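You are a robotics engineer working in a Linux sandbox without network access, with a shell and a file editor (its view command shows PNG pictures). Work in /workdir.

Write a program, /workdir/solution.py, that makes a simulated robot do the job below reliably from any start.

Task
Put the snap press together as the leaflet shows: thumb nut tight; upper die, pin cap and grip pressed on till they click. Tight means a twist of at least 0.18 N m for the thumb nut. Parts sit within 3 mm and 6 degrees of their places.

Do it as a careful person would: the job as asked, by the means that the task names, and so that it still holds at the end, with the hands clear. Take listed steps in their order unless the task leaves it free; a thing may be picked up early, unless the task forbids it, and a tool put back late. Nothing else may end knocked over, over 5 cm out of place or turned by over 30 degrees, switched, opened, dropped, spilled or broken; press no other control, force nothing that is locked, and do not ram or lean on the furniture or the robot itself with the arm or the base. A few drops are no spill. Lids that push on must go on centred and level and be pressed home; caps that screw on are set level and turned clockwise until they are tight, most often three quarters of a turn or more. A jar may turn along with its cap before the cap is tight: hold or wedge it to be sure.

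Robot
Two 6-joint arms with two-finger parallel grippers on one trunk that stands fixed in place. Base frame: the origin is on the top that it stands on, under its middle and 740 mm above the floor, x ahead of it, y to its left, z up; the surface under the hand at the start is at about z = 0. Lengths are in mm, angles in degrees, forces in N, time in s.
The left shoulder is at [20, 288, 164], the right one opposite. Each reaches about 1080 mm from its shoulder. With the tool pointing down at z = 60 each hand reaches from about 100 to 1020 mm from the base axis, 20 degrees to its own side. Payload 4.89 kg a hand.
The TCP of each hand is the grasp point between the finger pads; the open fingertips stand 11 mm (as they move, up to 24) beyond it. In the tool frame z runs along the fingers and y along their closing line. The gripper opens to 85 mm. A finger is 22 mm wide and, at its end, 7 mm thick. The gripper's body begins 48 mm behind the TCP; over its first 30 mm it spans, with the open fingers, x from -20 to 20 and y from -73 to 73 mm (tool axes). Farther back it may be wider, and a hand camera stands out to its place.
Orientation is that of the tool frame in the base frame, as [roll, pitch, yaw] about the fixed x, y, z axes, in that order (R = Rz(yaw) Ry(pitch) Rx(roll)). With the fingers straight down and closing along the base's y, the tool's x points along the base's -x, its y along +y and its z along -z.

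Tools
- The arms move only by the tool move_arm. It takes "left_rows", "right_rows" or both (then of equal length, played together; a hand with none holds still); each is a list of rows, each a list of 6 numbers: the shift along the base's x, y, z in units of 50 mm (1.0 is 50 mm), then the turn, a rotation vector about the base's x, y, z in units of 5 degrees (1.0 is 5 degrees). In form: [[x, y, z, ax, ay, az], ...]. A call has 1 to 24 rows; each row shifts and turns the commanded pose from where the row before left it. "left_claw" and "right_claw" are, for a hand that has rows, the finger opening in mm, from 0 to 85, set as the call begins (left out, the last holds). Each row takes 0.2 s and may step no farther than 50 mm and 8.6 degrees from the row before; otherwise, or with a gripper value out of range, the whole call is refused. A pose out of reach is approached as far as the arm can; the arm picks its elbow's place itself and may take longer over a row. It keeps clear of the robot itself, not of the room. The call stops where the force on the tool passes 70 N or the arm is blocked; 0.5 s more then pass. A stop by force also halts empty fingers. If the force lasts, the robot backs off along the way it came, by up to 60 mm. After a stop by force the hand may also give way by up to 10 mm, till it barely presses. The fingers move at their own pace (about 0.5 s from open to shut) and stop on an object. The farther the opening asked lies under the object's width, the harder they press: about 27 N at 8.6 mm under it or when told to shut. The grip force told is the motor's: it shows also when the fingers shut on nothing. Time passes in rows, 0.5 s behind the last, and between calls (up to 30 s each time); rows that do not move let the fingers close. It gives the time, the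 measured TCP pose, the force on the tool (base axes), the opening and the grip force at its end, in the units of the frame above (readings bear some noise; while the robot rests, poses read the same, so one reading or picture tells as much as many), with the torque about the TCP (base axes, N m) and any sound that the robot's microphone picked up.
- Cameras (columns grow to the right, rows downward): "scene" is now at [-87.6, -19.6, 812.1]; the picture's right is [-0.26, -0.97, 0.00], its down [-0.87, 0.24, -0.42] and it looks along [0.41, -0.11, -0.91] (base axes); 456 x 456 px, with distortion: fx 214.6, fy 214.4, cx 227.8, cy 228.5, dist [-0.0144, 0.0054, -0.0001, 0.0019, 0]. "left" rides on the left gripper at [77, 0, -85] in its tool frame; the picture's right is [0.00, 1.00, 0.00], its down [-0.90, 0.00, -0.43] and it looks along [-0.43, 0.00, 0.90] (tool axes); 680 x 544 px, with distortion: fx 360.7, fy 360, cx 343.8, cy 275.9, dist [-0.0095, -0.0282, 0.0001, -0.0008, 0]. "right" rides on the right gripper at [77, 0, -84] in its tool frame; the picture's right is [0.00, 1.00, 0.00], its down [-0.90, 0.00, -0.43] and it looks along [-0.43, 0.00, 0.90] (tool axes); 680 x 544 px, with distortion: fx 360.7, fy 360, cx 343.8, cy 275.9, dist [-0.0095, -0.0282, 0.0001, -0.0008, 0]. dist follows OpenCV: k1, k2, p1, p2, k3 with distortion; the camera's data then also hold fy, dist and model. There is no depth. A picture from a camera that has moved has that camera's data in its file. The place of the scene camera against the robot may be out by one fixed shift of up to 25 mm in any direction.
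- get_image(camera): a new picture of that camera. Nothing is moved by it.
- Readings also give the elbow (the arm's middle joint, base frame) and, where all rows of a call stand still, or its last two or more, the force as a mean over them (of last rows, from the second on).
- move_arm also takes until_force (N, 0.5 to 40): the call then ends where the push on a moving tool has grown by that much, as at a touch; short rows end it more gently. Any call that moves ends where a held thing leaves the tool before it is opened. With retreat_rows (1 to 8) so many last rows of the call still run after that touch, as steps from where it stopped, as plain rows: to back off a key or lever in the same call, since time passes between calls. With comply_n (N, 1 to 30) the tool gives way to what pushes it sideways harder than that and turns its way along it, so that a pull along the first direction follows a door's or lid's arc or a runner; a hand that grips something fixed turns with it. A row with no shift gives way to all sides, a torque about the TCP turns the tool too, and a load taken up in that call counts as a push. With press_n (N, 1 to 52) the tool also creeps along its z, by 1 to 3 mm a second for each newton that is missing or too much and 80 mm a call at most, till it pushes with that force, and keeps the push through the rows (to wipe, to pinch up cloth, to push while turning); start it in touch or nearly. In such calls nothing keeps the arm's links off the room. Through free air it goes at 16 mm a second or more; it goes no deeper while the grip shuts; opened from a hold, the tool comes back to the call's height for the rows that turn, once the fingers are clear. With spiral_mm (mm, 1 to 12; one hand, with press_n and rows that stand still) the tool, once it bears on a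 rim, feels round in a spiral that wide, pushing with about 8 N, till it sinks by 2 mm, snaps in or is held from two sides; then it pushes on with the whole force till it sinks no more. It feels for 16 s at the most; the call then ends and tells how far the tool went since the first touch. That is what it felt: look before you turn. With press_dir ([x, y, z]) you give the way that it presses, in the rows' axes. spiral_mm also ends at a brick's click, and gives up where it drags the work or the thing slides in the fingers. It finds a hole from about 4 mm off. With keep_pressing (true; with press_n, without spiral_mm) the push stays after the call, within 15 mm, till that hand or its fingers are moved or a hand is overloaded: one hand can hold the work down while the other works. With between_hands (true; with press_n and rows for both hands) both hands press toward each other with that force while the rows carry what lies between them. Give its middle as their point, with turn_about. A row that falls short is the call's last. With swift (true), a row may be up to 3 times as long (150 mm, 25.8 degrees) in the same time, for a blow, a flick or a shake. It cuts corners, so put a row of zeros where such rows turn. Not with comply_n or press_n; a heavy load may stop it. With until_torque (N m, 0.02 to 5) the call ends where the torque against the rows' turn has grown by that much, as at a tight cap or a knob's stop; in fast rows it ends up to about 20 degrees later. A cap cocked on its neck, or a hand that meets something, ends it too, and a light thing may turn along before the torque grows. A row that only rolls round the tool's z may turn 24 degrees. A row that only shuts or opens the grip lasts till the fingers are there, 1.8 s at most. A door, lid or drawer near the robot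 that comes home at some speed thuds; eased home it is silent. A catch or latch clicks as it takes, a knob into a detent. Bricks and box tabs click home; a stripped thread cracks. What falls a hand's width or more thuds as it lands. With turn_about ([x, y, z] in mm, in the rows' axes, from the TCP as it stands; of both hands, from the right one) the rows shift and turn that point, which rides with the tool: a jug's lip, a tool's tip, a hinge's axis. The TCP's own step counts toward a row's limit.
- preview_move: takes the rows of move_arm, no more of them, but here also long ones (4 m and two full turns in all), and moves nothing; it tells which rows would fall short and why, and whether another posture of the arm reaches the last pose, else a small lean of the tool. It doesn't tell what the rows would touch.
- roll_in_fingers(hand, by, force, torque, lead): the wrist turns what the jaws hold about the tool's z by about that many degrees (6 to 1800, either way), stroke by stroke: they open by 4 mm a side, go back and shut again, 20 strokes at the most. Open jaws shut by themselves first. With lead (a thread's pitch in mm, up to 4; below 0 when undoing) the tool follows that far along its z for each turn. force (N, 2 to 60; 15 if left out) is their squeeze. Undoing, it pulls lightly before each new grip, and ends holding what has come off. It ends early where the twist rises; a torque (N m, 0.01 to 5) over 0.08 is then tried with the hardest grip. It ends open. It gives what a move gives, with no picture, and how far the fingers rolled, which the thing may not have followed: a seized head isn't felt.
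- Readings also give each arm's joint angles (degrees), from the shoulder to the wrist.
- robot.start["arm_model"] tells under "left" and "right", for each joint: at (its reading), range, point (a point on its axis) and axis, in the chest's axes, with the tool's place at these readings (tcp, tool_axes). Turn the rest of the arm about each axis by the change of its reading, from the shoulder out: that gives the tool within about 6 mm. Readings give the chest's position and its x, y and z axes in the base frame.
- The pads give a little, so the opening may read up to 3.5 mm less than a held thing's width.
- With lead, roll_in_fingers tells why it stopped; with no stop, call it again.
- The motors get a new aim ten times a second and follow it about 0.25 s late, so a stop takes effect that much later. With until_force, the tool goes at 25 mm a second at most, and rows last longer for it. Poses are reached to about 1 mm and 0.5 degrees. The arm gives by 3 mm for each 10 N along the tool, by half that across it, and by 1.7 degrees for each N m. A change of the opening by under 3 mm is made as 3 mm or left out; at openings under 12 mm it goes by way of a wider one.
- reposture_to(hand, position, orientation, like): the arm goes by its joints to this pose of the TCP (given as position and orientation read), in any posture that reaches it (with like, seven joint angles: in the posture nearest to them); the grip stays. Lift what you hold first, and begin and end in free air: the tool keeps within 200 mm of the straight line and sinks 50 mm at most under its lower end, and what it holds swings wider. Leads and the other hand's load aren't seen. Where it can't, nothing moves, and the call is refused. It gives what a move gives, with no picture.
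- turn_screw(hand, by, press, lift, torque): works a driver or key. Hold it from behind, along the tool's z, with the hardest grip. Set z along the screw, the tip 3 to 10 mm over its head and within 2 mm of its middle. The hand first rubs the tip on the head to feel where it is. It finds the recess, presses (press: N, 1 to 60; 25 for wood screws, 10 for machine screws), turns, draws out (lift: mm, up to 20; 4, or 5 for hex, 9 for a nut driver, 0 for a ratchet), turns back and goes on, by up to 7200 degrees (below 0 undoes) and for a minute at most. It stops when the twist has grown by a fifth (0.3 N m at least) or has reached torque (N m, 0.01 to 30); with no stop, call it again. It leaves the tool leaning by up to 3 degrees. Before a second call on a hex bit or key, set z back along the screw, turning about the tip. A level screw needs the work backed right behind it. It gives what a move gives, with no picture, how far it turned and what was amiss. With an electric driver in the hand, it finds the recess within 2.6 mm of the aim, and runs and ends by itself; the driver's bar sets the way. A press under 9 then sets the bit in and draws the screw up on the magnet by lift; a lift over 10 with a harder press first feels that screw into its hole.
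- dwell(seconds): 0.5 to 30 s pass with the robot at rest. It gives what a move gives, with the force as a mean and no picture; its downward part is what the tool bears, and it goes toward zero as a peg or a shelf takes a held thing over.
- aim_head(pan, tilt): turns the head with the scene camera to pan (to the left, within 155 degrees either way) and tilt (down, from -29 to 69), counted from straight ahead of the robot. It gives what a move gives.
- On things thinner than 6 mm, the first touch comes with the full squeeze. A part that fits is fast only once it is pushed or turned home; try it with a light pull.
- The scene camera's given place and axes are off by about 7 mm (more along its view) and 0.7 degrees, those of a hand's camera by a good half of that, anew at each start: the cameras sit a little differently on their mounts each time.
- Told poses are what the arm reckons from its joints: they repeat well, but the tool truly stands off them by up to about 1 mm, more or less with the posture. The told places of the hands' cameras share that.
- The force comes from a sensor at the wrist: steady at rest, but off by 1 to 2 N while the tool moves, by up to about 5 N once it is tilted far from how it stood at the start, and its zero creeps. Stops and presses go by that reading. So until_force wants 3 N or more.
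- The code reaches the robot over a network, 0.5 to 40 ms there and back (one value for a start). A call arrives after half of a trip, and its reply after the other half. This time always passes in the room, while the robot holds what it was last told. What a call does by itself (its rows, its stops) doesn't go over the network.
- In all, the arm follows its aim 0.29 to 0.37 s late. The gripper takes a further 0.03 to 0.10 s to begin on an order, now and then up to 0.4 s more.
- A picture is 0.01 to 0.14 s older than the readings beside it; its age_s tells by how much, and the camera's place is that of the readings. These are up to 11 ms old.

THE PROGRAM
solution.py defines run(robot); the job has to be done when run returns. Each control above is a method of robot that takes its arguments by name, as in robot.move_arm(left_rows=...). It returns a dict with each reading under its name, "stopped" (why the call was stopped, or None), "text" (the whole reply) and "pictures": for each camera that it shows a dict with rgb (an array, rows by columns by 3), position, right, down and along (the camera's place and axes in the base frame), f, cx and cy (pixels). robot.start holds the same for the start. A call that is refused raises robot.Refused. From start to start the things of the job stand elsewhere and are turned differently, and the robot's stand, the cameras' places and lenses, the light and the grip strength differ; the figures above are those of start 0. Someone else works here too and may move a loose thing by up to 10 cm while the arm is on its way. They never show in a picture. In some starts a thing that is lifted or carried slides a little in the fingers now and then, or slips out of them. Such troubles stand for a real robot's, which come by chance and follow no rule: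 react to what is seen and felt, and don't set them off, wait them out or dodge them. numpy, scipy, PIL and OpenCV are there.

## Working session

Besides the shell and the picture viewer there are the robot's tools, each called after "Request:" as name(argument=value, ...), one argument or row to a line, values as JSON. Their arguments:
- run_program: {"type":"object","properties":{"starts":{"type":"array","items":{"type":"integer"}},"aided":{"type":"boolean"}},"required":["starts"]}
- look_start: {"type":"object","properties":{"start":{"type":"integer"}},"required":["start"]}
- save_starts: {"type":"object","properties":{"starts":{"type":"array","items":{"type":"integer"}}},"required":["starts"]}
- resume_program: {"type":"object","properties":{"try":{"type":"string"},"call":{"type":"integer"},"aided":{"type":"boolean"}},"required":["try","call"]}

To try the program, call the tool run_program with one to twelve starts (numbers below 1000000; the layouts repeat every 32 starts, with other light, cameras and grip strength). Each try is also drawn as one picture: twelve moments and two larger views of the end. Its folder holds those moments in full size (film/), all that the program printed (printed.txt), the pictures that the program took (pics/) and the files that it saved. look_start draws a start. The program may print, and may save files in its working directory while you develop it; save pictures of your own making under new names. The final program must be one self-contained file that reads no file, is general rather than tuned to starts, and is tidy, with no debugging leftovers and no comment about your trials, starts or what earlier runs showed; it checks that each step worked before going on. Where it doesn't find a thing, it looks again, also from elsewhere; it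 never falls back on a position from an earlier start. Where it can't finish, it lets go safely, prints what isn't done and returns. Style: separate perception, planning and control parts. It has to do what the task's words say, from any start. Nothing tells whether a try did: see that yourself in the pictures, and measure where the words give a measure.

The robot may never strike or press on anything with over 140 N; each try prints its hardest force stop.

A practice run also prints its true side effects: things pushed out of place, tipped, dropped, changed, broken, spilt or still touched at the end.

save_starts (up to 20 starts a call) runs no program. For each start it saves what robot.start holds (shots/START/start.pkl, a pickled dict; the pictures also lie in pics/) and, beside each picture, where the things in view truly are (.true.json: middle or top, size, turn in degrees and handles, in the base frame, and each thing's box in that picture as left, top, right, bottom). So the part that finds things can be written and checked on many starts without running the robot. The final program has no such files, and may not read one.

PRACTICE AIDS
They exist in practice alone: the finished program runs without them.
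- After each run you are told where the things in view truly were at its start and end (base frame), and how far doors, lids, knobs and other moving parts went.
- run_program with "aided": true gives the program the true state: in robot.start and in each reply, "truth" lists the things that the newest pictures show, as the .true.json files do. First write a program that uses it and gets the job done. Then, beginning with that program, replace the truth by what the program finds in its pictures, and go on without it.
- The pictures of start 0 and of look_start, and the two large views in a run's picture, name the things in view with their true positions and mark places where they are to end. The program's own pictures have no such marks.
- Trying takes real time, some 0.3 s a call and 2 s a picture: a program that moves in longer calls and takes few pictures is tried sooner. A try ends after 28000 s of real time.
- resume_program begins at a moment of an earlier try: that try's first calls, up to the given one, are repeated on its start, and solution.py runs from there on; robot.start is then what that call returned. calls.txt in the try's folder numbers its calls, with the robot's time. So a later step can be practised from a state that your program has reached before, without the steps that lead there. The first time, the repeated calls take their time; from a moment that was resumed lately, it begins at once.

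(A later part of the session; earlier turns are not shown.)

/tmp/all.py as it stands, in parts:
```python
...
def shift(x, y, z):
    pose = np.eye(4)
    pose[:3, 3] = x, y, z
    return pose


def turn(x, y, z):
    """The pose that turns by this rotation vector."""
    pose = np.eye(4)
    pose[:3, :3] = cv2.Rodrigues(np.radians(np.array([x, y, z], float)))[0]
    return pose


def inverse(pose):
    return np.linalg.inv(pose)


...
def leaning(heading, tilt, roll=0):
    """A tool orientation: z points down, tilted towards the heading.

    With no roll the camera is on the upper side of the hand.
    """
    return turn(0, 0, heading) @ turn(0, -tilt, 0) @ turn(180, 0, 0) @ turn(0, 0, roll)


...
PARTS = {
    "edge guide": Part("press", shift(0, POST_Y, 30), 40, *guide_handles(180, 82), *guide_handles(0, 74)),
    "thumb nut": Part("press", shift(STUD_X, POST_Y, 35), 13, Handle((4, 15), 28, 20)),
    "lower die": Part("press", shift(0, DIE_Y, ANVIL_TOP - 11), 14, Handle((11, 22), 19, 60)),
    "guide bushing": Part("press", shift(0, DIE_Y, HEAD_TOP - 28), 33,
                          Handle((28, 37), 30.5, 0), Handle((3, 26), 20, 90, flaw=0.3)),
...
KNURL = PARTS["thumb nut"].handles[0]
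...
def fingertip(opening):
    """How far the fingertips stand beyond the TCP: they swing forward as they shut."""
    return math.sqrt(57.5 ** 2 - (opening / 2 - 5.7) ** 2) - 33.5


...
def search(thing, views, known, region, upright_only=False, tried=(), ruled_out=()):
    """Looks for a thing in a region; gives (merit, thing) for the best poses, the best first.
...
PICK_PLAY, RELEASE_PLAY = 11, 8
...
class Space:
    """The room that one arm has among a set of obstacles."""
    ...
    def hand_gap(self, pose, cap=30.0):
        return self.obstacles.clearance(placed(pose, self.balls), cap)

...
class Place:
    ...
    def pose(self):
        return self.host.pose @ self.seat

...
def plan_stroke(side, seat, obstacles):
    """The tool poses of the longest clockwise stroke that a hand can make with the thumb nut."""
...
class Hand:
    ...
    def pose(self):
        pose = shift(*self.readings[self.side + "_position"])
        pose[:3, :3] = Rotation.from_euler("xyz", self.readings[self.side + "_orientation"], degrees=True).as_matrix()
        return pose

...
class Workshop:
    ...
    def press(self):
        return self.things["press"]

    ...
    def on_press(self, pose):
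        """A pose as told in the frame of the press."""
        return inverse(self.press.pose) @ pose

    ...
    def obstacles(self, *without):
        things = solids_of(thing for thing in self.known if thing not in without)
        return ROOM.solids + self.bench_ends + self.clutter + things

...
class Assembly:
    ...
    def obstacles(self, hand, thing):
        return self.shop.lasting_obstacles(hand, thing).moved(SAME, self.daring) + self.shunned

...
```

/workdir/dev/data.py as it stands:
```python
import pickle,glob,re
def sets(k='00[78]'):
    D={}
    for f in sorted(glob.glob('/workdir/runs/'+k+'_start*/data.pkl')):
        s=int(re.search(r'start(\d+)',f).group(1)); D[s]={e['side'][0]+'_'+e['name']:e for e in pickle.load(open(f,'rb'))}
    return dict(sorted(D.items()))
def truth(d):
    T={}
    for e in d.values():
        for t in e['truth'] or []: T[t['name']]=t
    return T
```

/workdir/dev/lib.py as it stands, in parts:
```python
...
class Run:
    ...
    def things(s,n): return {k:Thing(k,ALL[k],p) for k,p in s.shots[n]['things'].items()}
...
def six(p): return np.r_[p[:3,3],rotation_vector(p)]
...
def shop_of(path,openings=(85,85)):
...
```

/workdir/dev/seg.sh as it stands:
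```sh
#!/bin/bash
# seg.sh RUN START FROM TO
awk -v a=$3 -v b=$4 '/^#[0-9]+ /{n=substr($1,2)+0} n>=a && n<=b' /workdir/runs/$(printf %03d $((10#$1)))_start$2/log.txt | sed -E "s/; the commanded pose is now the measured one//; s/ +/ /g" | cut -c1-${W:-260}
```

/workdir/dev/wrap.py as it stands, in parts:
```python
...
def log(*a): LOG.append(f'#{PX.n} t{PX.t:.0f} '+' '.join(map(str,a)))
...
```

```bash
cd /workdir; cat > /tmp/t121.py <<'E'
exec(open('/workdir/dev/lib.py').read())
import glob
def gaps(j,s):
    seat=s.press.pose@PARTS['thumb nut'].seat; nut=s.things['thumb nut']; h=s.hands['left']
    space=Space('left',j.obstacles(h,nut),KNURL.width,RELEASE_PLAY)
    for slant in (25,35):
        hold = shift(0, 0, 9 + slant / 8) @ leaning(0, slant, 0) @ shift(0, 0, 5 - fingertip(KNURL.width))
        print(slant,np.round([space.hand_gap(seat@turn(0,0,-a)@hold,6) for a in range(-119,120,14)],1))
j,s=shop_of('/workdir/runs/049_start281/state158.pkl')
print(six(s.on_press(s.things['edge guide'].pose))); gaps(j,s)
s.things['edge guide'].pose=s.press.pose@PARTS['edge guide'].seat; gaps(j,s)
for d in sorted(glob.glob('/workdir/runs/04[6-9]_*')):
    m=re.search(r'#(\d+) t\d+ == state edge guide done',open(d+'/log.txt').read())
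    if m:
        j,s=shop_of(f'{d}/state{m[1]}.pkl'); seat=s.press.pose@PARTS['thumb nut'].seat
        print(d[-12:],six(inverse(PARTS['edge guide'].seat)@s.on_press(s.things['edge guide'].pose)),[len(plan_stroke(h.side,seat,j.obstacles(h,s.things.get('thumb nut')))) for h in s.hands.values()])
E
OMP_NUM_THREADS=1 python3 /tmp/t121.py
```

```text
[-0.71  4.75 30.34 -0.19  0.5   0.53]
25 [-21.2 -15.3 -18.6  -9.8   1.7   0.7   2.    2.1   2.    2.    2.    2.    2.    2.   -7.3 -14.7 -21.1 -15.5]
35 [-20.9 -24.3 -18.5  -3.    1.7   2.1   2.1   2.1   2.1   2.1   2.    2.    2.    2.   -5.1 -17.6 -23.4 -19.7]
25 [-21.2 -15.3 -18.6  -9.8   2.2   1.1   3.1   3.1   3.1   3.1   3.1   3.1   3.1   3.1  -7.3 -14.7 -21.1 -15.5]
35 [-20.9 -24.3 -18.5  -3.    2.2   3.    3.1   3.1   3.1   3.1   3.1   3.1   3.1   3.1  -5.1 -17.6 -23.4 -19.7]
047_start193 [ 0.03  0.38 -0.14  0.22 -0.   -0.48] [16, 19]
047_start197 [ 0.32 -0.18 -0.21  0.41  0.   -0.13] [19, 16]
047_start207 [ 0.12  0.29 -0.14  0.53 -0.17 -0.08] [19, 16]
047_start208 [ 0.02  0.07  0.39 -0.79  0.04  0.06] [9, 7]
047_start211 [-0.58  0.68 -0.1   0.2   0.05  0.77] [19, 16]
047_start212 [ 0.58  0.72 -0.12  0.67 -0.11 -0.62] [20, 16]
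047_start213 [-0.13  0.19 -0.38  0.04 -0.11 -0.34] [13, 14]
047_start214 [ 0.21  0.38 -0.25  0.07  0.01 -0.24] [19, 16]
047_start216 [-0.31  0.12 -0.38 -0.05 -0.12  0.29] [16, 17]
048_start218 [ 0.12  0.76 -0.03  0.35  0.03  0.18] [19, 16]
048_start219 [ 0.46  0.36 -0.23  0.01 -0.01 -0.32] [16, 20]
048_start224 [-0.73 -0.51 -1.6  -1.   -0.09 -0.64] [13, 15]
048_start225 [-0.23  0.28 -0.11 -0.13  0.08 -0.14] [16, 19]
048_start226 [ 0.04  0.39 -0.24 -0.25  0.13 -0.42] [16, 17]
048_start227 [ 0.7   0.39  0.03  0.23 -0.13 -0.25] [20, 16]
048_start228 [ 0.02  0.39 -0.02  0.13  0.04  0.56] [19, 16]
048_start237 [ 0.21  0.17 -0.22  0.05 -0.    0.38] [13, 15]
048_start242 [-0.11  0.59 -0.13 -0.02  0.01  0.17] [19, 16]
048_start249 [ 0.27  0.14 -0.16  0.36 -0.02 -0.32] [19, 16]
049_start251 [ 0.14  0.09 -0.24  0.22 -0.04 -0.07] [16, 19]
049_start256 [-2.2   0.61  0.45  0.59 -1.17  0.34] [13, 14]
049_start259 [ 0.51  0.15 -0.08  0.11 -0.09  0.05] [20, 16]
049_start260 [ 0.67 -0.65 -0.09  0.79 -0.17 -0.34] [20, 16]
049_start267 [-0.14 -0.34 -0.28 -1.04 -0.1   0.17] [16, 17]
049_start274 [-0.33  0.48 -0.22  0.22  0.06  0.49] [19, 16]
049_start281 [-0.71 -0.25  0.34 -0.19  0.5   0.53] [0, 0]
049_start286 [ 0.5   0.35 -0.07  0.44  0.12  0.3 ] [20, 16]
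049_start287 [-0.12  0.14 -0.08 -0.08 -0.05  0.11] [19, 16]
```

```bash
cd /workdir; W=330 dev/seg.sh 49 250 54 140
```

```text
#54 t53 calib True 0.59 press c[330.41 40.85 106.65] ax[-0. 0. 1.] err[ 0.41 10.85 8.65] tilt 0 [-0.88 -1.12 5.51 0.05 0.01 -0.04] [ 7.97 -0.54 3.57 -0.3 -0.02 -0.12]
#54 t53 search 0.66 leaflet c[ 549.45 -225.65 131.41] ax[0. 0. 1.] err[-23.55 -1.65 -1.59] tilt 0 6s
#54 t53 search 0.67 small board c[326.08 279.07 14.85] ax[ 0. -0. 1.] err[ 1.08 0.07 -0.15] tilt 0 9s
#54 t53 search 0.60 lever board c[ 340.85 -245.31 14.85] ax[ 0. -0. 1.] err[ 0.85 -0.31 -0.15] tilt 0 11s
#54 t53 search 0.71 edge guide c[ 342.02 -250.2 18.59] ax[-0.04 -0.02 1. ] err[ 2.02 -0.2 -10.41] tilt 0 18s
#54 t53 search 0.61 lever grip c[ 275.14 -384.71 15.67] ax[ 0.6 -0.79 -0.11] err[1.14 0.29 0.67] tilt 96 14s
#54 t53 search 0.61 guide bushing c[307.01 269.3 26.37] ax[-0. -0. 1.] err[ 1.01 0.3 -0.63] tilt 0 9s
#54 t53 search 0.69 thumb nut c[223.68 399.29 6.73] ax[ 0. -0. 1.] err[ 1.68 0.29 -1.27] tilt 0 9s
#54 t53 search 0.72 pin cap c[ 391.08 -351.33 16.11] ax[-0. -0. 1.] err[1.08 0.67 1.11] tilt 0 8s
#54 t53 search 0.61 return spring c[308.86 201.67 20.01] ax[ 0. -0. 1.] err[-0.14 0.67 -0.99] tilt 0 6s
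#54 t53 == state survey
#62 t90 search 0.77 edge guide c[ 339.93 -249.84 19.9 ] ax[-0.02 0. 1. ] err[-0.07 0.16 -9.1 ] tilt 0 6s
#62 t90 plan right w4 to seat tip r4.9 h21.7 pick h88 t30 camdn fringe 0 30 9s
#70 t112 follow 0.71 d[ 0.05 0.18 -0.19] edge guide c[ 339.98 -249.66 19.71] ax[-0.03 -0. 1. ] err[-0.02 0.34 -9.29] tilt 0
#75 t119 follow 0.65 d[-0.07 0.23 0.09] edge guide c[ 339.9 -249.43 19.8 ] ax[-0.02 -0. 1. ] err[-0.1 0.57 -9.2 ] tilt 0
#78 t123 picked edge guide opening 4.0 cpu 1s
#78 t123 == state picked edge guide
#80 t127 [move_arm] {} r:p[ 421.3 -395.6 255.8] F[ 0.6 0.4 -0.7] T[-0.07 0.07 -0.02] o0.0 g23.3 stop=stopped in row 6 (right hand): the held thing left the tool 
#80 t127 TROUBLE edge guide : the part has slipped out of the fingers @ ['step', 'mount', 'line_up', 'travel', 'goes', 'crosses', 'follow', 'play', 'drive'] l:[500. 455.1 399.8] h45 t0 camdn o85.2 F[ 0. -0.1 0.1] r:[ 421.3 -395.6 255.8] h19 t12 camdn o0.0 F[ 0.6 0.4 -0.7]
#80 t127 == state trouble
#89 t137 press [0.61] [330.33 29.94 -0.03 0.03 -0. -0.04] [330.0, 30.0, 98.0]
#98 t144 search 0.30 edge guide c[ 386.43 -345.19 49.01] ax[ 0.95 0.2 -0.24] err[-18.57 18.81 32.01] tilt 123 5s
#106 t155 search 0.37 edge guide c[ 398.3 -363.83 26.1 ] ax[-0.92 -0.39 0.06] err[-6.7 0.17 9.1 ] tilt 123 6s
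#106 t155 search 0.55 edge guide c[ 411.42 -362.11 22.09] ax[-0.79 -0.28 -0.54] err[6.42 1.89 5.09] tilt 123 18s
#114 t185 search 0.57 edge guide c[ 411.3 -362.03 21.48] ax[-0.79 -0.28 -0.54] err[6.3 1.97 4.48] tilt 123 5s
#114 t185 plan none 36s
#114 t185 plan none 34s
#114 t185 plan none 35s
#114 t185 TROUBLE edge guide : there is no way to take the edge guide @ ['step', 'mount', 'fetch', 'next_move', 'next_move', 'next_move'] l:[312.3 108.9 298.4] h-75 t20 camdn o85.2 F[0.4 0.8 0.3] r:[ 435.6 -271.8 97.3] h-105 t40 camup o85.2 F[-1.6 -0.6 -0.1]
#114 t185 == state trouble
#124 t220 press [0.59] [330.52 29.74 0.19 0.03 -0.02 -0.06] [330.0, 30.0, 98.0]
#136 t227 search 0.65 edge guide c[ 411.27 -361.77 22.21] ax[-0.79 -0.28 -0.54] err[6.27 2.23 5.21] tilt 123 5s
#136 t227 plan none 30s
#136 t227 plan none 34s
#136 t227 plan none 35s
#136 t227 plan none 35s
#136 t227 TROUBLE edge guide : there is no way to take the edge guide @ ['step', 'mount', 'fetch', 'next_move', 'next_move', 'next_move', 'next_move'] l:[312.4 109.1 299.8] h-75 t20 camdn o85.2 F[0.2 0.2 0.1] r:[ 397.1 -388.1 138. ] h60 t25 camdn o85.2 F[-0.2 1.7 -1. ]
#136 t227 == state trouble
```

```bash
cd /workdir; W=300 dev/seg.sh 49 256 54 240; echo; W=300 dev/seg.sh 49 256 830 1080
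```

```text
#60 t92 search 0.69 edge guide c[ 307.58 -355.08 21.11] ax[-0.63 0.03 0.78] err[ 5.58 1.92 -4.89] tilt 38 8s
#60 t92 plan right w28.1 to press[ 414.46 -596.78 8.93] tip r6.0 h62.4 pick h-51 t13 camup fringe 0 30 52s
#65 t128 follow 0.62 d[-0.84 -0.41 -1.87] edge guide c[ 306.74 -355.5 19.24] ax[-0.62 0.03 0.79] err[ 4.74 1.5 -6.76] tilt 38
#68 t131 follow 0.65 d[-0.32 0.01 -0.26] edge guide c[ 306.42 -355.49 18.98] ax[-0.62 0.03 0.79] err[ 4.42 1.51 -7.02] tilt 38
#77 t141 TROUBLE edge guide : the edge guide didn't come with the fingers @ ['step', 'mount', 'fetch', 'pick'] l:[499.9 309.3 399.7] h45 t0 camdn o85.1 F[0.1 0. 0. ] r:[ 306.9 -293.4 76.5] h-53 t13 camup o35.9 F[ 0.2 0.2 -0.6]
#77 t141 == state trouble
#83 t147 press [0.53] [ 330.37 -119.8 0.32 0.03 -0. -0.08] [330.0, -120.0, 98.0]
#96 t158 search 0.53 edge guide c[ 297.27 -356.12 17.82] ax[ 0.88 -0.04 -0.47] err[-0.73 1.88 -5.18] tilt 90 4s
#106 t171 search 0.61 edge guide c[ 308.07 -356.68 23.81] ax[-1. 0.05 -0.02] err[10.07 1.32 0.81] tilt 90 5s
#106 t171 plan right w4.85 to press[ 421.64 -605.04 13.76] tip r5.5 h12.5 pick h82 t10 camup fringe 0 30 55s
#113 t207 follow 0.75 d[-0.17 -0.61 -1.23] edge guide c[ 307.9 -357.29 22.59] ax[-1. 0.05 -0.01] err[ 9.9 0.71 -0.41] tilt 90
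#119 t215 follow 0.70 d[ 0.07 -0.29 -0.45] edge guide c[ 307.97 -357.59 22.14] ax[-1. 0.05 -0.01] err[ 9.97 0.41 -0.86] tilt 90
#123 t220 picked edge guide opening 4.8 cpu 0s
#123 t220 == state picked edge guide
#128 t228 [move_arm] {'until_force': 4} r:p[ 435.2 -597.4 39.6] F[ 0.2 0.5 -0.3] T[-0.08 -0.02 0.11] o4.8 g28.6 stop=stopped in row 13 (right hand): ASKED 
#128 t228 slide left 2.01 F[ 0.2 0.5 -0.3] off [-0.15 -0.45 2.01 -0.12 -0.11 0.02]
#129 t229 NO WAY OUT right [ 435.2 -597.5 39.6] h163 t36 camup gap 4.0
#131 t232 NO WAY OUT right [ 435.3 -597.4 39.6] h163 t36 camup gap 4.0
#142 t245 search 0.68 edge guide c[ 429.15 -600.43 0.97] ax[-0. 0. 1.] err[ 1.15 0.57 -10.03] tilt 0 4s
#142 t245 plan right w4 to seat tip r4.9 h21.7 pick h-91 t30 camdn fringe 105 30 0s
#147 t256 follow 0.60 d[0.72 0.35 1.58] edge guide c[ 429.86 -600.08 2.55] ax[-0. -0. 1.] err[ 1.86 0.92 -8.45] tilt 0
#151 t261 follow 0.59 d[0.3 0.26 0.21] edge guide c[ 430.16 -599.82 2.76] ax[-0. -0. 1.] err[ 2.16 1.18 -8.24] tilt 0
#157 t269 picked edge guide opening 4.1 cpu 0s
#157 t269 == state picked edge guide
#172 t291 press [0.6, 0.51, 0.54] [ 330.14 -117.66 0.46 0.02 -0.02 -0.17] [330.0, -120.0, 98.0]
#172 t291 slid search 2s [-2.12 0.24 0.62 -1.03 -0.5 -0.91] [88, 159, 190] 0.45
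#172 t291 gauge 0.42 h-1 t29 camdn views 3 d[-1.94 1.35 0.05] r[-1.56 -0.45 -1.02] slack [0. 0. 0.] [ 0.35 0.49 -1.46] [-1.59 0.3 -1.26] edge guide c[ 326.7 -114.48 72.76] ax[-0. -0.01 1. ] err[ 0.7 0.52 -7.24] tilt 0 | host [-0. -0. 0.]
#174 t298 [move_arm] {'until_force': 6} r:p[ 294.5 -125. 78.7] F[-0.5 0.1 -0.3] T[ 0. -0.02 -0.04] o4.1 g26.9 stop=stopped in row 12 (right hand): ASKED 
#174 t298 slide left 15.28 F[-0.5 0.1 -0.3] off [-0.25 0.64 15.28 0.14 0.19 0.37]
#175 t304 [move_arm] {'press_n': 8, 'press_dir': [0.0002543093772809407, 0.00036150124056142215, -0.999999902321767], 'spiral_mm': 3} r:p[ 297.3 -125.6 73.7] F[-1.4 -0.3 0.8] T[ 0.07 -0.04 -0.02] o4.1 g27.1 stop=stopped in row 2 (right hand): it sank and bears again, or is held from two sides {'the 
#175 t304 ["right joints allow a turn about the tool's z of: [130.0, -210.0]", 'the right tool went since the first touch: [2.1, -0.6, -4.2]', 'stopped in row 2 (right hand): it sank and bears again, or is held from two sides']
#176 t305 [move_arm] {'until_force': 6} r:p[ 297.2 -125.7 73.7] F[ 0. -0.2 1.7] T[ 0.08 0.02 -0.01] o4.1 g27.6 stop=stopped in row 3 (right hand): ASKED 
#176 t305 slide left 10.43 F[ 0. -0.2 1.7] off [-0.1 -0.1 10.43 0. -0. 0. ]
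#177 t311 [move_arm] {'press_n': 8, 'press_dir': [0.0002543093772809407, 0.00036150124056142215, -0.999999902321767], 'spiral_mm': 3} r:p[ 294.5 -128.2 61.9] F[-0.5 -0.8 1. ] T[0.09 0.03 0. ] o4.1 g27.7 stop=stopped in row 2 (right hand): it sank and bears again, or is held from two sides {'the righ
#177 t311 ["right joints allow a turn about the tool's z of: [130.0, -210.0]", 'the right tool went since the first touch: [-2.5, -2.4, -11.8]', 'stopped in row 2 (right hand): it sank and bears again, or is held from two sides']
#178 t312 [move_arm] {'until_force': 6} r:p[ 294.5 -128.2 61.9] F[-0.7 -0.6 1.8] T[ 0.05 0.07 -0.03] o4.1 g27.3 stop=stopped in row 2 (right hand): ASKED 
#178 t312 slide left 1.37 F[-0.7 -0.6 1.8] off [-0. -0. 1.37 -0. -0. 0. ]
#185 t317 inspect [0.39, 0.49] off [-2.19 -0.59 0.34] edge guide c[ 323.15 -113.11 33.3 ] ax[-0.02 -0.01 1. ] err[-2.85 1.89 -7.7 ] tilt 0
#185 t317 DONE edge guide
#185 t317 == state edge guide done
#193 t326 search 0.77 thumb nut c[214.71 119.31 6.71] ax[ 0. -0. 1.] err[-1.29 -0.69 -1.29] tilt 0 2s
#193 t326 plan left w28 to seat tip r4.0 h4.1 pick h140 t15 camup fringe 0 30 5s
#199 t342 follow 0.55 d[1.81 0.82 0.53] thumb nut c[216.52 120.13 7.25] ax[-0. -0. 1.] err[ 0.52 0.13 -0.75] tilt 0
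#202 t345 follow 0.45 d[0.19 0.12 0.22] thumb nut c[216.71 120.25 7.46] ax[-0. 0. 1.] err[ 0.71 0.25 -0.54] tilt 0
#205 t349 picked thumb nut opening 28.1 cpu 0s
#205 t349 == state picked thumb nut
#229 t377 press [0.13, 0.58, 0.69] [ 330.98 -118.34 0.2 -0.06 0.07 -0. ] [330.0, -120.0, 98.0]
#229 t377 slid search 1s [ 0.08 -0.06 -2.28 0. -0.06 0.01] [55, 34, 40] 0.54
#229 t377 gauge 0.56 h-19 t15 camup views 3 d[-0.14 -0.03 -2.1 ] r[0.04 0.67 0.01] slack [0. 0. 0.] [-2.46 -0.2 0.36] [-1.69 -1.03 0.62] thumb nut c[ 259.48 -112.78 63.96] ax[-0.02 -0. 1. ] err[-0.52 -0.78 1.96] tilt 7 | host [0. 0. 0.]
#233 t385 [move_arm] {'until_force': 6} l:p[ 258.6 -113.8 72.2] F[-0.1 0.4 1.8] T[-0.04 0.04 -0.02] o27.4 g30.9 stop=stopped in row 6 (left hand): ASKED 
#233 t385 slide left 6.23 F[-0.1 0.4 1.8] off [ 0.12 -0.12 6.23 -0.06 0.02 0.1 ]
#234 t389 [move_arm] {'press_n': 8, 'press_dir': [-0.0013055938540435567, -0.0011315744655870361, -0.9999985074807678], 'spiral_mm': 3} l:p[ 258.1 -114.4 67. ] F[ 0.4 -1.2 2. ] T[ 0.02 0.05 -0.02] o26.6 g30.3 stop=stopped in row 2 (left hand): it sank and bears again, or is held from two sides {'the
#234 t389 ["left joints allow a turn about the tool's z of: [30.0, -310.0]", 'the left tool went since the first touch: [-0.6, -0.7, -4.8]', 'stopped in row 2 (left hand): it sank and bears again, or is held from two sides']
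#235 t391 [move_arm] {'until_force': 6} l:p[ 258.1 -114.4 67. ] F[0.2 0. 2.2] T[-0.02 0.03 -0.03] o26.6 g30.7 stop=stopped in row 2 (left hand): ASKED 
#235 t391 slide left 1.04 F[0.2 0. 2.2] off [ 0. -0. 1.04 0. 0. -0.1 ]

#835 t1314 search 0.59 pivot pin c[ 255.93 -325.72 36.15] ax[ 0. -0. 1.] err[0.93 2.28 2.15] tilt 180 3s
#835 t1314 plan right w19 to seat tip r7.9 h49.6 pick h170 t45 camup fringe 0 30 2s
#840 t1325 follow 0.54 d[ 0.7 -0.23 -0.43] pivot pin c[ 256.63 -325.95 35.72] ax[ 0. -0. 1.] err[1.63 2.05 1.72] tilt 180
#843 t1328 follow 0.58 d[-1.2 0.07 -0.02] pivot pin c[ 255.44 -325.87 35.7 ] ax[ 0. -0. 1.] err[0.44 2.13 1.7 ] tilt 180
#846 t1332 picked pivot pin opening 19.2 cpu 1s
#846 t1332 == state picked pivot pin
#865 t1351 press [0.61, 0.59, 0.64] [ 330.08 -118.06 -0.05 0.01 -0.03 -0.18] [329.0, -120.0, 98.0]
#865 t1351 slid search 2s [-0.72 0.03 2.1 0.07 -1.45 0.07] [38, 94, 74] 0.37
#865 t1351 gauge 0.37 h-0 t46 camdn views 3 d[-1.75 0.1 2.18] r[ 0.05 -2.47 0.04] slack [0. 0. 0.] [ 0.42 -0.7 -0.97] [-2.51 -1.36 -1.08] pivot pin c[285.02 -88.61 180.37] ax[-1. 0. -0.05] err[ 1.02 1.39 -0.63] tilt 89 | host [-0. 0. 0.]
#869 t1362 [move_arm] {'until_force': 6} r:p[283. -88.8 191.6] F[ 0.3 -1.6 0. ] T[ 0. 0.01 -0.13] o19.2 g31.0 stop=stopped in row 19 (right hand): ASKED 
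#869 t1362 slide left 2.75 F[ 0.3 -1.6 0. ] off [-2.75 -0.71 -0.09 0.08 0.01 -0.1 ]
#894 t1390 inspect [0.39, 0.47, 0.36, 0.52, 0.41, 0.53] off [-4.59 -0.37 -0.68] pivot pin c[324.21 -88.54 179.94] ax[-1. 0.05 -0.04] err[ 0.21 1.46 -0.06] tilt 87
#894 t1390 TROUBLE pivot pin : the pivot pin doesn't sit at its place @ ['step', 'mount', '_in', 'inspect'] l:[324.2 -8.8 212.6] h-89 t45 camup o85.1 F[-1. 3.4 2.5] r:[ 324.6 -107.8 264.2] h90 t35 camdn o85.1 F[0.6 0.2 1.2]
#894 t1390 == state trouble
#900 t1397 press [0.49] [ 328.62 -118.6 -0.49 -0.02 0. -0.35] [329.0, -120.0, 98.0]
#908 t1403 search 0.55 pivot pin c[322.83 -88.63 180.5 ] ax[-1. 0.08 -0.06] err[-1.17 1.37 0.5 ] tilt 87 3s
#916 t1411 search 0.52 pivot pin c[322.53 -89.49 178.43] ax[-1. 0.07 -0.03] err[-1.47 0.51 -1.57] tilt 87 3s
#916 t1411 plan left w19 to seat tip r7.0 h51.2 pick h-26 t36 camdn fringe 0 30 2s
#923 t1426 follow 0.53 d[-0.03 -0.27 0.25] pivot pin c[322.81 -88.9 180.75] ax[-1. 0.07 -0.06] err[-1.19 1.1 0.75] tilt 87
#929 t1433 follow 0.51 d[-0.02 -0.05 0.19] pivot pin c[322.79 -88.95 180.94] ax[-1. 0.07 -0.06] err[-1.21 1.05 0.94] tilt 87
#935 t1441 [move_arm] {'until_force': 12.0} l:p[285.5 -84.1 195. ] F[ 0.5 -0.1 1.4] T[-0.01 0.27 -0.02] o19.2 g30.9 stop=stopped in row 3 (left hand): ASKED 
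#939 t1444 TROUBLE pivot pin : the pivot pin didn't come with the fingers @ ['step', 'mount', 'fetch', 'pick'] l:[273.8 -77.3 233.3] h-26 t36 camdn o27.8 F[0.8 0.9 1.6] r:[ 499.6 -547.8 400.1] h-180 t0 camup o85.1 F[0.2 0.6 0.3]
#939 t1444 == state trouble
#946 t1451 press [0.4] [ 329.54 -119.99 -0.11 -0. -0. -0.13] [329.0, -120.0, 98.0]
#954 t1458 search 0.48 pivot pin c[324.21 -90.99 179.44] ax[-1. 0.06 -0.05] err[ 0.21 -0.99 -0.56] tilt 87 2s
#962 t1470 search 0.46 pivot pin c[324.09 -90.3 181.18] ax[-1. 0.05 -0.07] err[ 0.09 -0.3 1.18] tilt 87 3s
#962 t1470 search 0.36 pivot pin c[352.45 -45.82 52.45] ax[-0.12 -0.31 0.94] err[ 28.45 44.18 -127.55] tilt 87 6s
#970 t1489 search 0.27 pivot pin c[353.79 -38.54 28.32] ax[-0.17 0.05 -0.98] err[ 29.79 51.46 -151.68] tilt 87 2s
#992 t1509 search 0.31 pivot pin c[303.84 -39.14 26.21] ax[ 0.16 0.12 -0.98] err[ -20.16 50.86 -153.79] tilt 87 6s
#1000 t1529 search 0.29 pivot pin c[304.79 -38.58 24.88] ax[ 0.03 0.17 -0.99] err[ -19.21 51.42 -155.12] tilt 87 2s
#1008 t1539 search 0.34 pivot pin c[ 276.93 -501.78 28.63] ax[ 0.27 -0.96 0.04] err[ -47.07 -411.78 -151.37] tilt 87 3s
#1016 t1549 search 0.35 pivot pin c[ 276.58 -501.3 28.65] ax[ 0.26 -0.96 0.08] err[ -47.42 -411.3 -151.35] tilt 87 2s
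#1024 t1558 search 0.14 pivot pin c[ 255.85 -327.64 35.43] ax[ 0. -0. 1.] err[ -68.15 -237.64 -144.57] tilt 87 0s
#1046 t1580 search 0.30 pivot pin c[ 276.08 -521.53 20.14] ax[0.17 0.96 0.21] err[ -47.92 -431.53 -159.86] tilt 87 7s
#1055 t1600 search 0.19 pivot pin c[ 277.26 -521.88 21.77] ax[0.16 0.96 0.22] err[ -46.74 -431.88 -158.23] tilt 87 0s
#1063 t1608 search 0.15 pivot pin c[575.09 532.96 22.3 ] ax[-0.23 -0.32 0.92] err[ 251.09 622.96 -157.7 ] tilt 87 2s
#1071 t1624 search 0.27 pivot pin c[347.43 -43.67 45.05] ax[ 0.29 -0.16 -0.95] err[ 23.43 46.33 -134.95] tilt 87 2s
#1071 t1624 TROUBLE pivot pin : the pivot pin is not to be found @ ['step', 'mount', 'fetch', 'locate'] l:[397.7 -37.7 154.7] h-180 t25 camdn o85.1 F[0.6 0.4 0. ] r:[ 276.9 -518.4 105.9] h-105 t25 camdn o85.1 F[0.2 0.5 0.2]
#1071 t1624 == state trouble
```

```bash
cd /workdir; W=300 dev/seg.sh 49 259 50 260; cat /tmp/t112.py
```

```text
#54 t50 calib True 0.52 press c[331.03 40.22 106.65] ax[-0. 0. 1.] err[ 1.03 10.22 8.65] tilt 0 [-4.16 -0.7 -1.13 -0.18 -0.1 0.08] [-0.95 -0.31 11.19 -0.36 0.52 -0.39]
#54 t50 search 0.65 leaflet c[ 546.75 -216.46 131.41] ax[0. 0. 1.] err[-22.25 -0.46 -1.59] tilt 0 6s
#54 t50 search 0.66 small board c[331.34 274.49 14.85] ax[-0. 0. 1.] err[ 1.34 -0.51 -0.15] tilt 0 8s
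#54 t50 search 0.62 lever board c[ 333.79 -257.46 14.85] ax[ 0. -0. 1.] err[ 1.79 -1.46 -0.15] tilt 0 12s
#54 t50 search 0.38 edge guide c[481.7 348.7 5.67] ax[-0.28 0.01 0.96] err[112.7 595.7 -18.33] tilt 25 17s
#54 t50 search 0.62 lever grip c[ 375.43 -367.59 19.21] ax[-0.84 0.53 0.06] err[ 2.43 -0.59 0.21] tilt 87 13s
#54 t50 search 0.63 guide bushing c[220.9 357.67 18.33] ax[ 0. -0. 1.] err[ 1.9 -1.33 -0.67] tilt 0 10s
#54 t50 search 0.64 thumb nut c[334.67 261.32 15.62] ax[-0. -0. 1.] err[ 1.67 -0.68 -0.38] tilt 0 8s
#54 t50 search 0.63 pin cap c[ 272.51 -244.11 15.24] ax[-0. -0. 1.] err[ 2.51 -1.11 0.24] tilt 0 8s
#54 t50 search 0.56 return spring c[346.52 196.78 19.98] ax[ 0. -0. 1.] err[ 1.52 -0.22 -1.02] tilt 0 6s
#54 t50 == state survey
#76 t100 search 0.51 edge guide c[481.3 344.22 4.76] ax[-0.11 0.03 0.99] err[112.3 591.22 -19.24] tilt 25 10s
#84 t116 search 0.40 edge guide c[482.06 350.62 4.04] ax[-0.05 -0.01 1. ] err[113.06 597.62 -19.96] tilt 25 6s
#92 t128 search 0.41 edge guide c[482.22 350.79 2.99] ax[ 0.05 -0. 1. ] err[113.22 597.79 -21.01] tilt 25 5s
#100 t139 search 0.29 edge guide c[478.04 700.93 6.59] ax[-0.01 -0.31 0.95] err[109.04 947.93 -17.41] tilt 25 6s
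#108 t154 search 0.14 edge guide c[ 419.8 -380.76 29.84] ax[-0.35 -0.92 0.21] err[ 50.8 -133.76 5.84] tilt 25 1s
#130 t176 search 0.47 edge guide c[700.78 33.76 45.82] ax[ 0.8 -0.17 -0.57] err[331.78 280.76 21.82] tilt 25 11s
#138 t197 search 0.21 edge guide c[731.95 -7.43 80. ] ax[-0.99 0.04 -0.14] err[362.95 239.57 56. ] tilt 25 3s
#158 t221 search 0.14 edge guide c[ 52.07 -575.41 102.47] ax[-0.59 -0.69 0.42] err[-316.93 -328.41 78.47] tilt 25 4s
#175 t240 search 0.19 edge guide c[654.51 40.89 157.09] ax[-0.96 0.13 -0.26] err[285.51 287.89 133.09] tilt 25 3s
#175 t240 TROUBLE edge guide : the edge guide is not to be found @ ['step', 'mount', 'fetch', 'locate'] l:[649.1 180.1 111.2] h-75 t55 camup o85.1 F[-0.9 -0.1 -0.2] r:[ 499.5 -400.3 399. ] h63 t0 camdn o85.1 F[-0.6 0.5 0.1]
#175 t240 == state trouble
#185 t252 press [0.6] [331.76 28.9 -0.28 0.02 0. -0.01] [330.0, 30.0, 98.0]
#207 t272 search 0.46 edge guide c[ 367.95 -248.66 16.3 ] ax[ 0.42 -0.04 0.91] err[-1.05 -1.66 -7.7 ] tilt 25 7s
#215 t285 search 0.66 edge guide c[ 366.97 -248.44 16.95] ax[ 0.42 -0.02 0.91] err[-2.03 -1.44 -7.05] tilt 25 5s
#215 t285 plan right w4 to seat tip r4.9 h21.7 pick h-130 t39 camdn fringe 0 30 5s
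#221 t305 follow 0.59 d[ 0.56 -0.28 -0.37] edge guide c[ 367.53 -248.72 16.58] ax[ 0.42 -0.03 0.91] err[-1.47 -1.72 -7.42] tilt 25
#227 t313 follow 0.59 d[-0.03 0.18 0.04] edge guide c[ 367.5 -248.54 16.62] ax[ 0.42 -0.03 0.91] err[-1.5 -1.54 -7.38] tilt 25
#233 t321 picked edge guide opening 4.0 cpu 1s
#233 t321 == state picked edge guide
#255 t346 press [0.59, 0.49, 0.46] [332.4 29.51 0.01 -0.06 -0. 0.14] [330.0, 30.0, 98.0]
#255 t346 slid search 0s [ 0.08 -0.95 -0.02 0.5 0.1 -0.71] [106, 160, 174] 0.58
#255 t346 gauge 0.58 h0 t30 camdn views 3 d[ 0.42 -1.23 0.12] r[ 0.54 0.17 -0.65] slack [0. 0. 0.] [ 0.15 -1.41 -0.32] [ 0.61 -0.13 -0.62] edge guide c[326.66 32.87 72.16] ax[0.01 0.01 1. ] err[ 2.66 -0.13 -7.84] tilt 0 | host [-0. -0. 0.]
#258 t354 [move_arm] {'until_force': 6} r:p[298.4 22.2 63.5] F[-2.1 1. 0.7] T[-0.1 -0.2 -0.04] o4.0 g25.6 stop=stopped in row 17 (right hand): ASKED 
#258 t354 slide left 0.06 F[-2.1 1. 0.7] off [-0.04 -0.11 0.07 -0.12 0.03 0.14]
exec(open('/workdir/dev/lib.py').read())
R=Run(sys.argv[1]); lo,hi=int(sys.argv[3]),int(sys.argv[4]); name=sys.argv[5]
ims=[]
for n in R.shots:
    if lo<=n<=hi:
        v=R.view(n); T=R.things(n); t=T[name]
        tr=R.truth(n).get(name)
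        ims.append(tile(v,[t],solids_of(x for x in T.values() if x is not t),size=400,pad=55,label=f'{n}{v.side[0]} {tr and (tr["centre"],tr["tilt"])}',focus=t))
sheet(ims,sys.argv[2],3)
```

```bash
cd /workdir; W=300 dev/seg.sh 49 256 1080 1360; OMP_NUM_THREADS=1 python3 /tmp/t112.py 049_start250 /tmp/a.png 106 136 "edge guide"
```

```text
#1114 t1674 press [0.47, 0.45, 0.53, 0.6, 0.57, 0.68] [ 328.85 -119.27 0.03 0.02 -0.02 -0.11] [329.0, -120.0, 98.0]
#1114 t1674 search 0.72 leaflet c[ 547.24 -356.75 131.41] ax[0. 0. 1.] err[-23.76 0.25 -1.59] tilt 0 3s
#1114 t1674 search 0.73 small board c[344.41 121.61 14.85] ax[0. 0. 1.] err[-0.59 0.61 -0.15] tilt 0 6s
#1114 t1674 search 0.69 lever board c[ 335.28 -397.03 14.85] ax[-0. -0. 1.] err[-0.72 0.97 -0.15] tilt 0 9s
#1114 t1674 search 0.68 lever grip c[ 278.92 -500.96 18.71] ax[-0.05 1. 0.06] err[-0.08 2.04 -0.29] tilt 87 9s
#1114 t1674 search 0.49 pivot pin c[323.79 -89. 180.3 ] ax[-1. 0.04 -0.03] err[-0.21 1. 0.3 ] tilt 87 7s
#1114 t1674 search 0.69 pin cap c[ 261.27 -418.18 15.86] ax[-0. -0. 1.] err[0.27 1.82 0.86] tilt 0 7s
#1122 t1712 inspect [0.0, 0.74, 0.54] off [ 0.53 -0.49 0.6 ] press lever c[ 329.02 -134.07 180.15] ax[-0.01 -0. 1. ] err[ 0.02 25.93 -11.85] tilt 65
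#1128 t1718 press [0.41] [ 329.56 -119.82 -0.16 -0. -0.01 -0.02] [329.0, -120.0, 98.0]
#1139 t1727 search 0.50 pivot pin c[321.39 -91.62 176.27] ax[-1. 0.1 0. ] err[-2.61 -1.62 -3.73] tilt 87 3s
#1147 t1738 search 0.47 pivot pin c[321.09 -92.02 174.46] ax[-0.98 0.16 0.08] err[-2.91 -2.02 -5.54] tilt 87 2s
#1147 t1738 search 0.18 pivot pin c[ 232.01 -213.02 14.8 ] ax[ 0.12 -0.99 0.1 ] err[ -91.99 -123.02 -165.2 ] tilt 87 6s
#1168 t1766 search 0.27 pivot pin c[ 558.06 -763.94 14.46] ax[-0.31 -0.91 -0.27] err[ 234.06 -673.94 -165.54] tilt 87 5s
#1177 t1786 search 0.14 pivot pin c[ 558.42 -768.31 10.68] ax[-0.36 -0.91 -0.22] err[ 234.42 -678.31 -169.32] tilt 87 2s
#1201 t1816 search 0.28 pivot pin c[19.14 41.01 28.72] ax[-0.13 -0.14 0.98] err[-304.86 131.01 -151.28] tilt 87 7s
#1209 t1831 search 0.19 pivot pin c[ 7.71 37.39 38.95] ax[ 0. -0. 1.] err[-316.29 127.39 -141.05] tilt 87 1s
#1209 t1831 plan left w19 to seat tip r8.1 h52.9 pick h-98 t5 camup fringe 0 30 1s
#1217 t1838 follow 0.61 d[1.37 1.86 3.58] pivot pin c[322.76 -89.76 179.85] ax[-1. 0.09 0. ] err[-1.24 0.24 -0.15] tilt 87
#1223 t1846 follow 0.63 d[0.2 0.2 0.47] pivot pin c[322.96 -89.56 180.32] ax[-1. 0.07 -0.01] err[-1.04 0.44 0.32] tilt 87
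#1228 t1852 [move_arm] {'until_force': 12.0} l:p[295.7 -86.8 199.4] F[-1.1 0.2 1.7] T[-0.05 -0.08 0.03] o18.9 g31.0 stop=stopped in row 4 (left hand): ASKED 
#1232 t1855 TROUBLE pivot pin : the pivot pin didn't come with the fingers @ ['step', 'mount', 'fetch', 'pick'] l:[261.5 -85.5 199.1] h-83 t6 camdn o27.8 F[0. 0.9 0.8] r:[ 361.2 -146.2 250.4] h140 t20 camdn o85.1 F[0.7 0.1 1.4]
#1232 t1855 == state trouble
#1239 t1862 press [0.49] [ 328.86 -119.35 -0.24 0.01 0. 0.2 ] [329.0, -120.0, 98.0]
#1247 t1872 search 0.56 pivot pin c[322.35 -88.9 180.85] ax[-1. 0.06 -0.04] err[-1.65 1.1 0.85] tilt 86 1s
#1247 t1872 plan left w19 to seat tip r8.1 h52.9 pick h81 t25 camdn fringe 0 30 1s
#1257 t1883 follow 0.62 d[ 0.06 -0.67 -0.3 ] pivot pin c[322.41 -89.57 180.55] ax[-1. 0.06 -0.04] err[-1.59 0.43 0.55] tilt 86
#1263 t1891 follow 0.61 d[-0.07 0.06 0.31] pivot pin c[322.34 -89.51 180.86] ax[-1. 0.06 -0.03] err[-1.66 0.49 0.86] tilt 86
#1266 t1895 picked pivot pin opening 18.9 cpu 0s
#1266 t1895 == state picked pivot pin
#1284 t1914 press [0.43, 0.6, 0.58] [ 329.12 -119.69 -0.1 -0.03 0.04 -0.11] [329.0, -120.0, 98.0]
#1284 t1914 slid search 0s [-1.08 0.27 0.57 -0. 0.03 -0.3 ] [71, 82, 84] 0.61
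#1284 t1914 gauge 0.60 h91 t20 camup views 3 d[-0.99 0.55 0.28] r[-0.01 -0.35 -0.27] slack [0. 0. 0.] [-0.25 -0.18 -0.29] [-2.04 -0.12 0.55] pivot pin c[282.94 -89.15 180.07] ax[-1. -0. -0.01] err[-0.06 -0.15 0.07] tilt 89 | host [ 0. -0. -0.]
#1286 t1920 [move_arm] {'until_force': 6} l:p[299.9 -95.6 195.7] F[ 0.1 -1.4 0.3] T[0.14 0.11 0. ] o18.9 g31.2 stop=stopped in row 19 (left hand): ASKED 
#1286 t1920 slide left 0.22 F[ 0.1 -1.4 0.3] off [-0.22 0.37 -0.35 -0.1 0.04 0.22]
#1296 t1926 inspect [0.5, 0.56] off [-0.08 0.77 -1.15] pivot pin c[327.76 -89. 179.45] ax[-1. 0.01 0.02] err[-0.24 1. -0.55] tilt 90
#1296 t1926 DONE pivot pin
#1296 t1926 == state pivot pin done
#1304 t1935 search 0.74 pin cap c[ 262.56 -418.09 15.71] ax[ 0. -0. 1.] err[1.56 1.91 0.71] tilt 0 1s
#1304 t1935 plan right w20 to seat tip r7.9 h9.0 pick h180 t45 camup fringe 0 30 2s
#1309 t1944 follow 0.56 d[-0.44 0.35 -0.49] pin cap c[ 262.11 -417.73 15.22] ax[0. 0. 1.] err[1.11 2.27 0.22] tilt 0
#1315 t1951 follow 0.59 d[-0.27 0.18 -0.54] pin cap c[ 261.85 -417.56 14.68] ax[0. 0. 1.] err[ 0.85 2.44 -0.32] tilt 0
#1319 t1957 picked pin cap opening 19.6 cpu 0s
#1319 t1957 == state picked pin cap
#1340 t1986 press [0.55, 0.43, 0.47] [ 329.85 -119.52 1.28 0.01 -0.04 0.16] [329.0, -120.0, 98.0]
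#1340 t1986 slid search 1s [ 0.08 0.33 -1.42 -0.02 1.2 -0.09] [66, 62, 60] 0.51
#1340 t1986 gauge 0.50 h-148 t58 camdn views 3 d[ 0.33 0.55 -1.5 ] r[ 0.06 1.43 -0.07] slack [0. 0. 0.] [ 0.37 0.97 -0.37] [ 0.59 1.14 -0.57] pin cap c[366.17 -89.88 179.9 ] ax[ 1. 0. -0.] err[1.17 1.12 1.9 ] tilt 91 | host [ 24.25 29.44 178.92]
#1346 t1997 [move_arm] {'until_force': 3} l:p[277.5 -81.6 191.8] F[-0.3 1.6 3.3] T[ 0. 0.31 -0.15] o0.0 g20.6 stop=stopped in row 5 (left hand): ASKED 
#1347 t1999 [move_arm] {'until_force': 6} r:p[377.5 -86. 185.4] F[1. 2.3 0.1] T[-0.2 0.12 0.25] o19.6 g30.6 stop=stopped in row 6 (right hand): ASKED 
#1347 t1999 slide left 6.48 F[1. 2.3 0.1] off [ 6.46 -1.25 -0.34 0.01 0.01 0.12]
#1348 t2017 [move_arm] {'press_n': 8, 'press_dir': [-0.9997690367066028, 0.01886239705900289, 0.01029967085815477], 'spiral_mm': 3} r:p[371.1 -80.8 188.8] F[ 9.2 -10.6 -0.5] T[-0.25 0.09 0.55] o19.6 g31.1 stop= {'the right tool went since the first touch': [0.0, 4.1, 2.6]}
#1348 t2017 ["right joints allow a turn about the tool's z of: [300.0, -40.0]", 'the right tool went since the first touch: [0.0, 4.1, 2.6]']
#1349 t2018 [move_arm] {'until_force': 6} r:p[371.1 -80.5 188.9] F[ 1.5 1.2 -0.9] T[-0.2 0.1 0.23] o19.6 g30.7 stop=stopped in row 2 (right hand): ASKED 
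#1349 t2018 slide left 0.18 F[ 1.5 1.2 -0.9] off [ 0.19 0.23 0.04 0.01 -0.13 0.15]
#1352 t2022 [move_arm] {} l:p[277.9 -81.7 191.8] F[-9.7 2.3 3.1] T[ 0.02 0.43 -0.19] o0.0 g20.9 r:p[371.2 -81. 189. ] F[10.3 0.2 -1.9] T[-0.15 -0.03 0.32] o19.6 g31.0 stop= {'heard': 'snap'}
```

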